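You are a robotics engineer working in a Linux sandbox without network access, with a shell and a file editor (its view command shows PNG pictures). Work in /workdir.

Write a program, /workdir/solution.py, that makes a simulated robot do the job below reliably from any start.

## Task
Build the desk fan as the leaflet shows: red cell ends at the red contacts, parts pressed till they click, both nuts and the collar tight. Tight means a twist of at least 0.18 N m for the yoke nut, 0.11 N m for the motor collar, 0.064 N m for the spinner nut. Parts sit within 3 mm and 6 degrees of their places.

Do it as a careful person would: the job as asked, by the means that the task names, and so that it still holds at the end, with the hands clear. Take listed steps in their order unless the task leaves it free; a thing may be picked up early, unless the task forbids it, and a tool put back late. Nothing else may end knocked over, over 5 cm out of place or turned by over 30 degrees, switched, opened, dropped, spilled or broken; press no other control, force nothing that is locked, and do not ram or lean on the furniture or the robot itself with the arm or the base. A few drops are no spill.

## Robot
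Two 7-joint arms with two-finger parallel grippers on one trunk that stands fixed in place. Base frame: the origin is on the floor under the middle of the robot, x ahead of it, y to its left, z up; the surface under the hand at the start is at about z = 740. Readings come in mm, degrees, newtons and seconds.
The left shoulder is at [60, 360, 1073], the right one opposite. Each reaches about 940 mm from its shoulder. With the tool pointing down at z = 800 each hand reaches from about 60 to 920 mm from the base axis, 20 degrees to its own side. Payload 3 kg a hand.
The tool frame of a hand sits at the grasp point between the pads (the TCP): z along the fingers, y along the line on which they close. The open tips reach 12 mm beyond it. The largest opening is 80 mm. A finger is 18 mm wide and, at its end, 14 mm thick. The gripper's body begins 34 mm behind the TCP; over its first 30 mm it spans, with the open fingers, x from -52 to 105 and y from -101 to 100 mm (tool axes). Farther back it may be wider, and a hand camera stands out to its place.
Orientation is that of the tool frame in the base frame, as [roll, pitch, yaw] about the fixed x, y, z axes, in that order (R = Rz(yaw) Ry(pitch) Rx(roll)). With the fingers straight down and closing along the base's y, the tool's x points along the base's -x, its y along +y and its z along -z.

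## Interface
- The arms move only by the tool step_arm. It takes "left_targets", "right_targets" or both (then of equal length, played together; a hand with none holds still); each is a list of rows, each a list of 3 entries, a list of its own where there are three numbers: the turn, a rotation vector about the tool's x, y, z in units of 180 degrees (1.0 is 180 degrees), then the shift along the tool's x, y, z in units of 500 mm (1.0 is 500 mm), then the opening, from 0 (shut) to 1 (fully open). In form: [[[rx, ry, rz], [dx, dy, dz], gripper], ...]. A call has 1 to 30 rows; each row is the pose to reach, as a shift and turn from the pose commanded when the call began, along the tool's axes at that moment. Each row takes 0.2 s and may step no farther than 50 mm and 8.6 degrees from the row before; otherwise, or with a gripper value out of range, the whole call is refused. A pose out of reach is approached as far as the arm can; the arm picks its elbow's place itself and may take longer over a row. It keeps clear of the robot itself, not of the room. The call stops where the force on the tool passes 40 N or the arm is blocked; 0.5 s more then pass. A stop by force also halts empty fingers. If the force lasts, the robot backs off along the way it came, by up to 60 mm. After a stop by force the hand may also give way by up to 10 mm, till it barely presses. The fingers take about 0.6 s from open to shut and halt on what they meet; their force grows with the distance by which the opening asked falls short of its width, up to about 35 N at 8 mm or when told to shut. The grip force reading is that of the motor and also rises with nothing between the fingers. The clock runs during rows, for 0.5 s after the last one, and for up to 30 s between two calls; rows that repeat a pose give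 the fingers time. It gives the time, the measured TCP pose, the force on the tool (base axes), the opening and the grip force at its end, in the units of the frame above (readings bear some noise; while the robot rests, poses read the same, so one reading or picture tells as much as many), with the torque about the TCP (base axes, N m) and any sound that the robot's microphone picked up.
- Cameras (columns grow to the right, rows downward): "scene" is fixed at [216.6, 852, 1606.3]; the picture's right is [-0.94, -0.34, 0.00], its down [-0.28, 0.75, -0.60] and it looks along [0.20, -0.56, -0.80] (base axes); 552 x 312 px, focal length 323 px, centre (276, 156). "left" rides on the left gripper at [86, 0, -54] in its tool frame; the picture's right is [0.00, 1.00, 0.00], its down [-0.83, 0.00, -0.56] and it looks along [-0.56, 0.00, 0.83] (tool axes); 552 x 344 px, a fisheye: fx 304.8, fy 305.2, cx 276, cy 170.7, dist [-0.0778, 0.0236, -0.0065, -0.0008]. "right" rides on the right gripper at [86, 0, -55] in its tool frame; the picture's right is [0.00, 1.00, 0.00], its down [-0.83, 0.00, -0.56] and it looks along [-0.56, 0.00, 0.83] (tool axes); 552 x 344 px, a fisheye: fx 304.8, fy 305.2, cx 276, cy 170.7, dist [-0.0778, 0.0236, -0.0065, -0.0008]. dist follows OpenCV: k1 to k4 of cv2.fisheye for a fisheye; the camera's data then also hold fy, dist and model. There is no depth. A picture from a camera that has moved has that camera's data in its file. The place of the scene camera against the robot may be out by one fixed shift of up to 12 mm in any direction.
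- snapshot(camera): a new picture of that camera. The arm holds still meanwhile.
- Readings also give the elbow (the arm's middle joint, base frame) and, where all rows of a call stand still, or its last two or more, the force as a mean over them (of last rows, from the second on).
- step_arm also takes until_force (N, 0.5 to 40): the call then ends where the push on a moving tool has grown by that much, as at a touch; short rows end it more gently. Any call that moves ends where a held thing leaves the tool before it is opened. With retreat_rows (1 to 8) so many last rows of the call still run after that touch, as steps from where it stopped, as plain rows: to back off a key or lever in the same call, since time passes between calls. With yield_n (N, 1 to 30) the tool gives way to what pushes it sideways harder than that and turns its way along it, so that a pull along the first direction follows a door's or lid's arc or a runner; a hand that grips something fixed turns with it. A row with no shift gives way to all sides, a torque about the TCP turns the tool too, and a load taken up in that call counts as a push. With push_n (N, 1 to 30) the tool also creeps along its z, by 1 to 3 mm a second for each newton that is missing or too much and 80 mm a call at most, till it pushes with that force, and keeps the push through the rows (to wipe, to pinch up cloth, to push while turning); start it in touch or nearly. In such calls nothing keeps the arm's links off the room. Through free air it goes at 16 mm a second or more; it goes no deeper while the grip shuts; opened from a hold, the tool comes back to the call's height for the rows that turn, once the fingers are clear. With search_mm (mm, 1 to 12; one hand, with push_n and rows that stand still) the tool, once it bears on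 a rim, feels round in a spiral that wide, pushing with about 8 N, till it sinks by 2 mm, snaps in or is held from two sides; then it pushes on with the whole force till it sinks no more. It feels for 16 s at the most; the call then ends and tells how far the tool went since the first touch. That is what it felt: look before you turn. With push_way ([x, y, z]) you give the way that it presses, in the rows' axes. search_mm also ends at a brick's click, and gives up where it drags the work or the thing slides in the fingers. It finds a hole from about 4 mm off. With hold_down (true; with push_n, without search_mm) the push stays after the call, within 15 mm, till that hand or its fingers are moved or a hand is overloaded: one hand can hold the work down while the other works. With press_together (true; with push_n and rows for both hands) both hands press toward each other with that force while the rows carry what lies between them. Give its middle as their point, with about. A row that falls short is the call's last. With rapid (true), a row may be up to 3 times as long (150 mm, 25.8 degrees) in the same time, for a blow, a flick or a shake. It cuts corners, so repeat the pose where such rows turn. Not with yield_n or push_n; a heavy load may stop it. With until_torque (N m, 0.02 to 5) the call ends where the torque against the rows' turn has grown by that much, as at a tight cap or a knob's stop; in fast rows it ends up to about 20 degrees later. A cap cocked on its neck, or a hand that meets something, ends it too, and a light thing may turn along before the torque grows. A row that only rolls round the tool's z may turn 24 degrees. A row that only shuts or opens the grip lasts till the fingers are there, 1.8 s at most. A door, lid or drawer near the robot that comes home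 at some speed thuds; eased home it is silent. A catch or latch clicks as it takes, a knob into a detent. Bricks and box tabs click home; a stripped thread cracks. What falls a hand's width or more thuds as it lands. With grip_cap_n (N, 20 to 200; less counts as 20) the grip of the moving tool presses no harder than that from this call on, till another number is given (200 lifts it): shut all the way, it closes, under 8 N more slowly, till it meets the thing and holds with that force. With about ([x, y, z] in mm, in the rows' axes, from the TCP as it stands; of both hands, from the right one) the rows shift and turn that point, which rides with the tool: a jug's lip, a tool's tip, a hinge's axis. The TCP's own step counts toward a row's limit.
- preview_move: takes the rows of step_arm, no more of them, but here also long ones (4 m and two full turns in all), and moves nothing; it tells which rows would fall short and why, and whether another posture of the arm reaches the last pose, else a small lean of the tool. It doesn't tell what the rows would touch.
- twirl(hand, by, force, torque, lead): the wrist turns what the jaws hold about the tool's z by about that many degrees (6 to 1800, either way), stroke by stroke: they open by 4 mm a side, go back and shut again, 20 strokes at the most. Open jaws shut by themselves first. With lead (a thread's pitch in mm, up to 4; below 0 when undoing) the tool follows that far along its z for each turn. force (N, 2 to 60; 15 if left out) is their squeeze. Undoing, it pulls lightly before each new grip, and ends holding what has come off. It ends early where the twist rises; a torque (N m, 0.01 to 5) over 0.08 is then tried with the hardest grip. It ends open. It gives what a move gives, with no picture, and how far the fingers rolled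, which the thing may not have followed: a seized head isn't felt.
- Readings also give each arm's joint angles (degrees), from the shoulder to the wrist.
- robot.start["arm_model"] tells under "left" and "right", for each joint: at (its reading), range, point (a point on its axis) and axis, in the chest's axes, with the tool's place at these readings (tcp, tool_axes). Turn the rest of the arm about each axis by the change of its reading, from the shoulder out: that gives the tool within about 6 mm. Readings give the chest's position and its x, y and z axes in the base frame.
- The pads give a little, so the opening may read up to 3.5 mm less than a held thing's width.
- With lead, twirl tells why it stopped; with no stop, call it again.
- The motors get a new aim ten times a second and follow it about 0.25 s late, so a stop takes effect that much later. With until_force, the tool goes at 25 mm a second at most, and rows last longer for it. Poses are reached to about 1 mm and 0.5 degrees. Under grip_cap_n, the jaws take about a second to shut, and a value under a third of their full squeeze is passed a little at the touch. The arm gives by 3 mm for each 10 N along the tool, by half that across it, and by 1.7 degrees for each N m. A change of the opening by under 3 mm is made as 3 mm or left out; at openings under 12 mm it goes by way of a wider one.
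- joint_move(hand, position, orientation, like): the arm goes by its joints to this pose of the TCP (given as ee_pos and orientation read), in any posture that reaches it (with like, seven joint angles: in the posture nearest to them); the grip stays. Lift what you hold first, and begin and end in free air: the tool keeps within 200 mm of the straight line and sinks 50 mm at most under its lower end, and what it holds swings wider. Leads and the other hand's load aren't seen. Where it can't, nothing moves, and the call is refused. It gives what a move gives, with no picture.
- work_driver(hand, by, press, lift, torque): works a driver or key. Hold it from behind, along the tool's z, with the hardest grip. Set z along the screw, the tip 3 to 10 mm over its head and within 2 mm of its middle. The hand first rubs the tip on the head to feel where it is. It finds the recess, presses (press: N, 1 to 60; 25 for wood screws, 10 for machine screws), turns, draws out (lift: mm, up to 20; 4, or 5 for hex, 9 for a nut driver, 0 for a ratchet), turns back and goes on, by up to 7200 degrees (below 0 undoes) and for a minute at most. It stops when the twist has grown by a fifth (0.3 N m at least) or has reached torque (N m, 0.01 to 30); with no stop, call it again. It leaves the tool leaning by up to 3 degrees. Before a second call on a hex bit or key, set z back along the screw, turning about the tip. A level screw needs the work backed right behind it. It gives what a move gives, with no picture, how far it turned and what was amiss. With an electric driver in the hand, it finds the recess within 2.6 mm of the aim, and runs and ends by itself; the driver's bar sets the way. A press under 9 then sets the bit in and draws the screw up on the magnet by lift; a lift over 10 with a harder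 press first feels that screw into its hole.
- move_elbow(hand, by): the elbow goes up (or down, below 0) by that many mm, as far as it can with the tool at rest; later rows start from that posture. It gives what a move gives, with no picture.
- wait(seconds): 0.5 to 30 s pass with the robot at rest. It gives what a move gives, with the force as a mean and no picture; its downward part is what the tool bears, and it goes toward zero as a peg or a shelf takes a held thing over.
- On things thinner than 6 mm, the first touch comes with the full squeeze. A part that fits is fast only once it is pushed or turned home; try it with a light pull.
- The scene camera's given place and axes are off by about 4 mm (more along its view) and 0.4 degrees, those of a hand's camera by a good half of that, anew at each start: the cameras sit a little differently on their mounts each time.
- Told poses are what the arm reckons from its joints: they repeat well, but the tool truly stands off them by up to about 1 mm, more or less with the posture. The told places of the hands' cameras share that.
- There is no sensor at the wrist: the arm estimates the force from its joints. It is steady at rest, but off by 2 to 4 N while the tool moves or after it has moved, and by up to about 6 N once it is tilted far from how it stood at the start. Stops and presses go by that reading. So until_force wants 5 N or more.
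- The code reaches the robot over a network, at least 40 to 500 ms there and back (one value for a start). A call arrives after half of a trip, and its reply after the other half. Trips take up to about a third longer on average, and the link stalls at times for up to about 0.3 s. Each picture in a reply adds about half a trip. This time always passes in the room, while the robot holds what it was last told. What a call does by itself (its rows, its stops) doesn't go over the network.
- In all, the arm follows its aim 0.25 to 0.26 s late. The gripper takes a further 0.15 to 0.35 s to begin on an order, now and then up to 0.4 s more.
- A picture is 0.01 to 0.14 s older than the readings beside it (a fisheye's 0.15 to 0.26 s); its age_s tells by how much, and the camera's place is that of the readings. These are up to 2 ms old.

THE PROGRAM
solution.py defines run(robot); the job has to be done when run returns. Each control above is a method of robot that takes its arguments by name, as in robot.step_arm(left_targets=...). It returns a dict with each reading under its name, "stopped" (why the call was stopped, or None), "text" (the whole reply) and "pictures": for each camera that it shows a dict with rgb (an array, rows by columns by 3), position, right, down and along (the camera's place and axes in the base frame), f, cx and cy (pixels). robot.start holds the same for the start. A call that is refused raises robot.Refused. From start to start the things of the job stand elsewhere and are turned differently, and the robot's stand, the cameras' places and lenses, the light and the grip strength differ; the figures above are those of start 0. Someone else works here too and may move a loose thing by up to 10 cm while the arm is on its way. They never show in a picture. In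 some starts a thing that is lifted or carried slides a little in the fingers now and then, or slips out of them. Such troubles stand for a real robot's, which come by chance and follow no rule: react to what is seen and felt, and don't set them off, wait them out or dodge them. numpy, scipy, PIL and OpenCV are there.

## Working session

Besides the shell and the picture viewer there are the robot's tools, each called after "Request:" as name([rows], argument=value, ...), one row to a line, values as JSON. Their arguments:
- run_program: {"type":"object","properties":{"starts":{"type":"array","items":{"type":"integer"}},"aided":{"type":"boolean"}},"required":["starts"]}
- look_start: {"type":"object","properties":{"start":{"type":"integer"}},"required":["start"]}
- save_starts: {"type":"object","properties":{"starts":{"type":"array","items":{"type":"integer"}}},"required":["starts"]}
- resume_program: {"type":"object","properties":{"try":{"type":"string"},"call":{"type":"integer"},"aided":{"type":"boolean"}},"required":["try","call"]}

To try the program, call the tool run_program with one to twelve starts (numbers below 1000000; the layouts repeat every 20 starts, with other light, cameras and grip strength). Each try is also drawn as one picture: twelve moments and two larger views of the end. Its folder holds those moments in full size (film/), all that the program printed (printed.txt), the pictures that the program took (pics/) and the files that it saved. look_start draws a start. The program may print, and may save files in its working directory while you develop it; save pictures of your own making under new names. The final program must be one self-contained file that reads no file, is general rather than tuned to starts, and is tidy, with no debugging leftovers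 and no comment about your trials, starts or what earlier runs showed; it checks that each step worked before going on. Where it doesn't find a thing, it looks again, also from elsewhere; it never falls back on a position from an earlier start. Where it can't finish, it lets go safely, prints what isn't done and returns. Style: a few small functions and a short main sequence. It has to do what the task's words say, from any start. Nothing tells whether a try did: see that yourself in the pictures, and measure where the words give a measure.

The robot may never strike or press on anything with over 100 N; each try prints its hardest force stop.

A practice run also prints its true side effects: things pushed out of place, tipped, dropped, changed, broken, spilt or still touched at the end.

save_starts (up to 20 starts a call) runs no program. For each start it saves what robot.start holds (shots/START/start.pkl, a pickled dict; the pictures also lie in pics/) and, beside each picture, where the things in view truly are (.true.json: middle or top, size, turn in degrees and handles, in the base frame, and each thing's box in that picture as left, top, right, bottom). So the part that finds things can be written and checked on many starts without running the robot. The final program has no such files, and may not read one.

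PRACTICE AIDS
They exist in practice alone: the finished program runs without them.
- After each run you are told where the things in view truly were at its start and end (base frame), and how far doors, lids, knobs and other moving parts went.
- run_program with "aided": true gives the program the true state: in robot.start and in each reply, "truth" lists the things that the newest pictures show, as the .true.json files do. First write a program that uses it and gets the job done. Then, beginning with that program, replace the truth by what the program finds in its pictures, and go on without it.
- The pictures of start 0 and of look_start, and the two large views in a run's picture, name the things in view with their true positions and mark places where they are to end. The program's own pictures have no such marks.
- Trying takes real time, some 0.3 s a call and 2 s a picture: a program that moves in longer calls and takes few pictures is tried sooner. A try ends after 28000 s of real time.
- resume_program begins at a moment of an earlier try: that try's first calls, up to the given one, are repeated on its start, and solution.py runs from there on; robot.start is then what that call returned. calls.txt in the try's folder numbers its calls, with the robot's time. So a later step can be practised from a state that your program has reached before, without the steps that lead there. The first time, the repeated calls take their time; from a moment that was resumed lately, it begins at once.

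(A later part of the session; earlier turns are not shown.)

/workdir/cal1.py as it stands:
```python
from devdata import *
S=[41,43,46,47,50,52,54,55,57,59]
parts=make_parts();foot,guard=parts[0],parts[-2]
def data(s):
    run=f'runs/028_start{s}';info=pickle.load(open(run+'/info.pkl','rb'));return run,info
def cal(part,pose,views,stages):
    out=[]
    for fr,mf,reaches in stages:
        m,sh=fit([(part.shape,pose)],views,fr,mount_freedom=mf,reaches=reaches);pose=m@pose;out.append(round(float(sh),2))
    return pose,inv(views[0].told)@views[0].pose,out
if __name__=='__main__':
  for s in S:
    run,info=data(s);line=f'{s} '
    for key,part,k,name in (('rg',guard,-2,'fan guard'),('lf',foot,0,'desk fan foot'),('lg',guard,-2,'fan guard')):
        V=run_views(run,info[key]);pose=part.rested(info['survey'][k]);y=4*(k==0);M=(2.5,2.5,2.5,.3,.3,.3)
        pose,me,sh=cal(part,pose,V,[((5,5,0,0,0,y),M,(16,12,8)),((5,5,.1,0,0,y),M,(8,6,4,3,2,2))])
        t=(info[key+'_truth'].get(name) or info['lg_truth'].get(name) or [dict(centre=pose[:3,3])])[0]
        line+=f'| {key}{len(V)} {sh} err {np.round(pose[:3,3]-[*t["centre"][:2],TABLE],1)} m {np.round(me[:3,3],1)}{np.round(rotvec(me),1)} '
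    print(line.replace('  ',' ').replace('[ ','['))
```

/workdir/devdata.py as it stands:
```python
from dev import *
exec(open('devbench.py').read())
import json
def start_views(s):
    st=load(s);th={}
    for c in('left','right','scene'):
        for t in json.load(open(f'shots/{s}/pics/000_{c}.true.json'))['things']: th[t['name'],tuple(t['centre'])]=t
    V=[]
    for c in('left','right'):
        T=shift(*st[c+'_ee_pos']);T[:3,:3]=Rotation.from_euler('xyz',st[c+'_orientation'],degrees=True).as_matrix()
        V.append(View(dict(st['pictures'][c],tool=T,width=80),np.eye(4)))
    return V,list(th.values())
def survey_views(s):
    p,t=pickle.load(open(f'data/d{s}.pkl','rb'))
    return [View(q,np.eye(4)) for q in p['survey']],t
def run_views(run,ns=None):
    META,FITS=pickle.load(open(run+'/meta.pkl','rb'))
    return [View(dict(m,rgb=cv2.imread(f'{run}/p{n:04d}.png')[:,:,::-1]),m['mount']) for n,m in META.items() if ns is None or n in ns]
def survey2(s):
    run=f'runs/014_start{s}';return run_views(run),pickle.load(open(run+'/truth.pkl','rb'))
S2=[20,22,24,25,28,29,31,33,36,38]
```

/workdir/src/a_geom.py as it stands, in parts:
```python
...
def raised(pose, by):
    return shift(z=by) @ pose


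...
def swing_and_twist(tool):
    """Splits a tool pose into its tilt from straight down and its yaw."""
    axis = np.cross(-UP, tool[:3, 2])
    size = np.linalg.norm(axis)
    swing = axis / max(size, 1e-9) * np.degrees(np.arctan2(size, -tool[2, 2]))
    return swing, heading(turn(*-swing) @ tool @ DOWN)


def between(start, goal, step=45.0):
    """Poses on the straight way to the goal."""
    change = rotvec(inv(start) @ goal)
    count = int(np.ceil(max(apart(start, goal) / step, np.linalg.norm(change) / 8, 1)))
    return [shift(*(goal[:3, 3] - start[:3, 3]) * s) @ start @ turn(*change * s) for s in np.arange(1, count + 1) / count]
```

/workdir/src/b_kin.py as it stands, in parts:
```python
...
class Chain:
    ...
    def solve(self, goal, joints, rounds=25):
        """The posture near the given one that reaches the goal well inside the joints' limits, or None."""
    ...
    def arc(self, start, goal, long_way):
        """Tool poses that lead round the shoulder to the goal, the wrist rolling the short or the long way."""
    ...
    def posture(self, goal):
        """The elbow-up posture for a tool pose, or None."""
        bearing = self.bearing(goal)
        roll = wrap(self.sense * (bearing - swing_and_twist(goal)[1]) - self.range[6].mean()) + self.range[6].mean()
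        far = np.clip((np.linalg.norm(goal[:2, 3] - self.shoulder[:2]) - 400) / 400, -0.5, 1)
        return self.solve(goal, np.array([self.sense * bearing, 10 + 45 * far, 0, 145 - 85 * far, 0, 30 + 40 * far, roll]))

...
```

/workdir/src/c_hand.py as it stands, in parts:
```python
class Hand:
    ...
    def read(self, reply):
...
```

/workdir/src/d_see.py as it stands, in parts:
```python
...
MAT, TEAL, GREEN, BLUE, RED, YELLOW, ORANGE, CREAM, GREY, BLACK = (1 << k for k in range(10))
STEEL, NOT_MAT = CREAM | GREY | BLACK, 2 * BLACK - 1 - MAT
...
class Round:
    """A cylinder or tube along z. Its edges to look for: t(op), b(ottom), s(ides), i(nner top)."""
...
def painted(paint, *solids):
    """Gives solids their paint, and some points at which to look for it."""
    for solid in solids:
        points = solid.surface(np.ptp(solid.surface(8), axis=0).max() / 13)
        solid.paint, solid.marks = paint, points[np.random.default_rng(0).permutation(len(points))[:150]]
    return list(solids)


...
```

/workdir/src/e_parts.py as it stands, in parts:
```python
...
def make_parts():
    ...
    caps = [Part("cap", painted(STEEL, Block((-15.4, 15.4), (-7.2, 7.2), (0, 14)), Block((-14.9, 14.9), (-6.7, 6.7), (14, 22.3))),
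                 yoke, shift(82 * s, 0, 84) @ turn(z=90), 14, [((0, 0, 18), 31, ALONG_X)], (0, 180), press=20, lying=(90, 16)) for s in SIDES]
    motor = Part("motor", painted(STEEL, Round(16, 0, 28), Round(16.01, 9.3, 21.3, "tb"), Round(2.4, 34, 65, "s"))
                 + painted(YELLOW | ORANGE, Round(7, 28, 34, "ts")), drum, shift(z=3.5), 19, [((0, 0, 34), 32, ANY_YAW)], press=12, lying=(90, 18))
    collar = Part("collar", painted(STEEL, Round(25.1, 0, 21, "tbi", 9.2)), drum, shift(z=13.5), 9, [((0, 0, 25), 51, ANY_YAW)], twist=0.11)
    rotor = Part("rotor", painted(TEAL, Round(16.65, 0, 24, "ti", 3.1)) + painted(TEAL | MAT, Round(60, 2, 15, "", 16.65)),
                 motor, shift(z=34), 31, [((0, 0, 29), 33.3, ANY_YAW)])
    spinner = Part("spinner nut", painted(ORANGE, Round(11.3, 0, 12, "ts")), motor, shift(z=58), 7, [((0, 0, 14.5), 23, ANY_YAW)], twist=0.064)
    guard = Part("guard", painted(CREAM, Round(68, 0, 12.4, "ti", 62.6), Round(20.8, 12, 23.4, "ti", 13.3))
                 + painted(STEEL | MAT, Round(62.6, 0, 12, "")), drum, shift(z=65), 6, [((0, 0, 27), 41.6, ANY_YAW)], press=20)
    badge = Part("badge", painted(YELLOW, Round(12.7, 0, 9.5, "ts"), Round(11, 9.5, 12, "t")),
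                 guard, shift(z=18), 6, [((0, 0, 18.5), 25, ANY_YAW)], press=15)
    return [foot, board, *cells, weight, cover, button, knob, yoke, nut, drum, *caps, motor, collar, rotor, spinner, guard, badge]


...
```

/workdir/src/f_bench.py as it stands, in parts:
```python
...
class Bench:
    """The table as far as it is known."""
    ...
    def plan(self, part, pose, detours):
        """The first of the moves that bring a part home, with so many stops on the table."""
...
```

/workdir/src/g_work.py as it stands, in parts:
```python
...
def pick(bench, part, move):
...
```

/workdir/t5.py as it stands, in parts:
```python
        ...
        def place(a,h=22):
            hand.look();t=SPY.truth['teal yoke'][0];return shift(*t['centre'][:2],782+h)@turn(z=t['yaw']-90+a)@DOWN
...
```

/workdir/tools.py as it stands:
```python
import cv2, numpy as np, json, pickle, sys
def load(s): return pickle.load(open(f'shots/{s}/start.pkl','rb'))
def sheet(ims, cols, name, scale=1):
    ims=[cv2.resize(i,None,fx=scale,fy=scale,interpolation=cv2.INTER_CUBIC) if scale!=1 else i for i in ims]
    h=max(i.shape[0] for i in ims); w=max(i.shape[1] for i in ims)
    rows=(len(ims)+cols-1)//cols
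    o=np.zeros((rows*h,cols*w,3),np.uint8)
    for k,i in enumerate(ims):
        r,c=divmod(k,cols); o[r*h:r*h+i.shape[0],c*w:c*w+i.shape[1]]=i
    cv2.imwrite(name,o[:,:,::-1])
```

View /workdir/v/a.png

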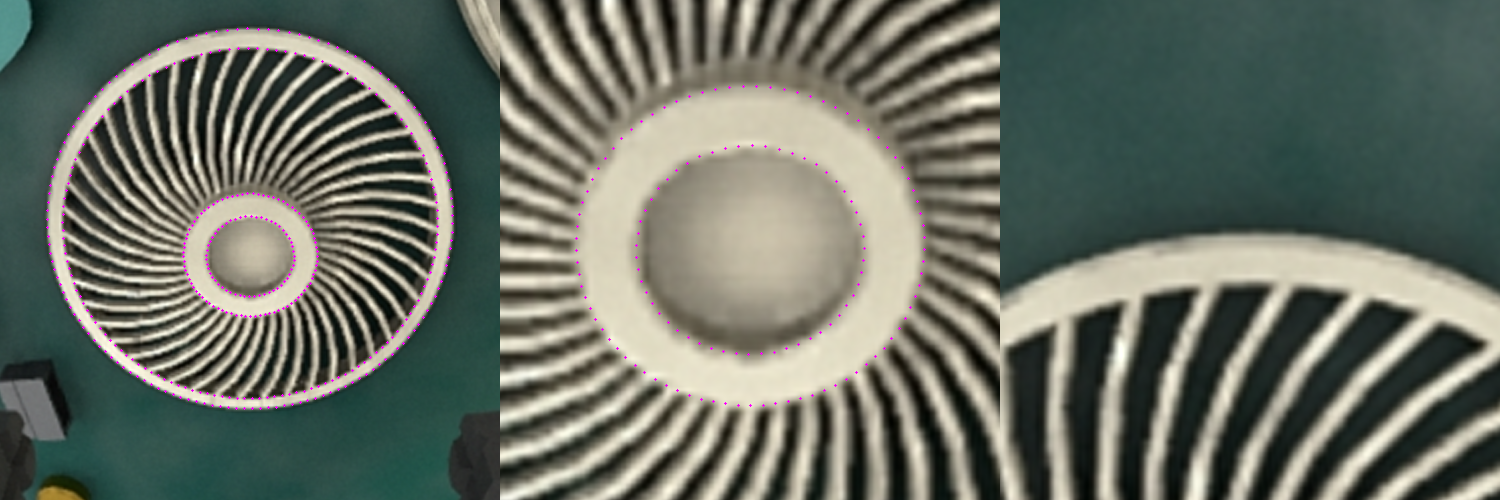

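```bash
cd /workdir && python3 - <<'EOF'
import re
s=open('src/e_parts.py').read()
s=s.replace('''painted(CREAM, Round(68, 0, 12.4, "ti", 62.6), Round(20.8, 12, 23.4, "ti", 13.3))
                 + painted(STEEL | MAT, Round(62.6, 0, 12, "")), drum''','''painted(CREAM, Round(70.1, 4, 7.4, "t", 63.8), Round(66, 0, 8.7, "i", 63.8), Round(20.95, 8, 20.7, "ti", 13.6))
                 + painted(STEEL | MAT, Round(63.8, 0, 7.4, "")), drum''')
open('src/e_parts.py','w').write(s)
EOF
python3 cal1.py | cut -d'|' -f1,3,4 | head -5; grep -v snapshot runs/015_start25/detail.txt | tail -8 | cut -c1-130; grep -E "^board" runs/015_start25/log.txt
cat > rt1.py <<'EOF'
from dev import *
import base64
st=pickle.load(open('runs/015_start25/state45.pkl','rb'))
class R: start=st['start']
b=Bench(R)
for p,(a,m) in zip(b.parts,st['parts']): p.pose,p.mounted=a,m
for f,a in zip(b.fixtures,st['fix']): f.pose=a
b.spots=st['spots'];part=b.parts[1]
move=next(m for d in range(3) for m in [b.plan(part,part.pose,d)] if m);h=move.hand
print(h.side,move.pick[:3,3],swing_and_twist(move.pick),move.place[:3,3],swing_and_twist(move.place))
h.aim=raised(move.pick,30);h.joints=h.chain.posture(h.aim);goal=raised(move.place,25);print(h.joints,h.chain.posture(goal),h.chain.range.T)
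for height in np.arange(850,1200,60):
    start,over=(raised(p,height-p[2,3]) for p in (h.aim,goal))
    for lw in (0,1):
        legs=between(h.aim,start),h.chain.arc(start,over,lw),between(over,goal);j=h.joints
        for k,p in enumerate(sum(legs,[])):
            n=h.chain.solve(p,j,8)
            if n is None: break
            j=n
        print(height,lw,[len(l) for l in legs],k,j)
EOF
python3 rt1.py
```

```text
41 | lf4 [0.72, 0.85] err [0.1 -0.5 0.1] m [1.  0.9 -3.7][-0.1 0.2 0.1] | lg4 [0.91, 0.94] err [0. 0. 0.1] m [0.8 0.9 -3.7][-0.1 0.2 0.1] 
43 | lf4 [0.73, 0.87] err [-0.3 0.2 -0.1] m [1.1 1.1 0.7][-0.3 -0.1 -0.1] | lg4 [0.9, 0.95] err [0.  0. -0.2] m [1. 1.1 0.8][-0.3 -0. -0.1] 
46 | lf4 [0.77, 0.88] err [-0.6 0.4 -0. ] m [-2.2 0.6 0.3][-0. -0. -0.] | lg2 [0.88, 0.91] err [0. 0. -0.] m [-1.9 0.7 0.6][0. -0.2 -0.1] 
47 | lf4 [0.72, 0.83] err [-0.1 -0.6 -0. ] m [2.1 1.4 -2.3][0.1 0.2 -0. ] | lg4 [0.87, 0.91] err [0. 0. -0.] m [2.2 1.9 -2.3][0.2 0.2 -0. ] 
50 | lf4 [0.74, 0.86] err [-0.1 0.3 0.1] m [2.1 0.2 -3. ][-0.2 0.1 0.4] | lg4 [0.91, 0.97] err [-0. -0.4 -0. ] m [1.7 0. -2.9][-0.2 0.1 0.3] 
52 134.7 step_arm l 30  [490.9, 105.8, 816.3] [179.6, -45.1, -83.5] F [0.2, -1.4, -1.1] T [0.26, 0.01, 0.28] w 60.1 0.1 
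53 135.9 step_arm l 3  [491.5, 106.8, 811.7] [179.9, -45.1, -83.9] F [-1.3, -1.5, 0.4] T [0.33, -0.13, 0.45] w 60.1 0.1 
55 136.8 step_arm l 1  [490.5, 106.5, 791.4] [179.9, -45.1, -84.0] F [-0.3, -1.5, -0.5] T [0.25, -0.03, 0.32] w 60.1 0.1 
56 138.6 step_arm l 1 {'until_force': 9} [490.3, 107.0, 763.4] [179.9, -45.1, -83.9] F [-1.5, -1.2, -0.9] T [0.23, -0.09, 0.4] w 6
57 139.5 step_arm l 1 {'until_force': 9} [491.5, 105.9, 755.7] [179.9, -45.1, -84.4] F [-2.1, -0.3, -0.3] T [0.29, -0.13, 0.33] w 
58 141.2 step_arm l 1  [491.6, 105.9, 756.0] [-180.0, -44.9, -84.4] F [-0.1, -1.7, -1.7] T [0.24, 0.0, 0.24] w 52.6 37.6 
59 142.0 step_arm l 1  [490.7, 106.9, 786.0] [179.9, -44.8, -84.4] F [0.2, -2.5, -2.3] T [0.16, -0.08, 0.12] w 52.6 37.8 
60 144.0 step_arm l 6  [491.6, 106.3, 1049.8] [180.0, -45.0, -84.2] F [-0.4, -1.8, -2.4] T [0.08, -0.07, 0.15] w 52.6 38.3 
board left tilt 45 -32 False plan 0.23 [493.5 105.2 758.1]
left [490.35 105.59 756.75] (array([-44.75,  -4.73,   0.  ]), np.float64(96.03956884283957)) [493.19 105.61 757.96] (array([25.88, 18.83, -0.  ]), np.float64(126.03956881668017))
[-35.97  48.35  60.35 136.39  72.28   2.87  32.46] [  36.8    35.75   -3.08  111.38   -9.74   63.56 -193.41] [[-164.  -99. -164.    6. -164.  -33. -209.]
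 [ 164.   99.  164.  174.  164.  179.  119.]]
850 0 [2, 11, 2] 6 [ -2.75  16.62  30.56 139.51  27.17  23.21 108.53]
850 1 [2, 41, 2] 44 [ -14.4    54.7    53.69  107.9   -50.07   81.47 -167.55]
910 0 [3, 11, 3] 7 [-24.08   9.32  51.23 139.96  22.74  30.95 114.15]
910 1 [3, 41, 3] 46 [ -18.05   59.49   58.74  107.34  -54.86   85.42 -165.06]
970 0 [5, 11, 5] 9 [-50.09  -4.82  76.34 137.29  34.82  44.06 107.91]
970 1 [5, 41, 5] 50 [ -15.51   56.03   55.18  107.74  -51.46   82.57 -166.81]
1030 0 [6, 11, 6] 14 [-70.96 -49.15  84.95 116.    43.23  88.81 114.66]
1030 1 [6, 41, 6] 46 [ -95.16  -20.19  123.8   106.89    3.65   89.45 -200.61]
1090 0 [7, 11, 7] 14 [-63.94 -37.1   78.21 115.61  37.4   86.71 116.39]
1090 1 [7, 41, 7] 54 [ -10.6    50.76   48.81  108.41  -45.74   78.23 -169.96]
1150 0 [9, 11, 9] 16 [-66.42 -41.95  73.18 108.08  39.48  97.52 114.32]
1150 1 [9, 41, 9] 58 [ -10.66   50.82   48.88  108.4   -45.81   78.28 -169.92]
```

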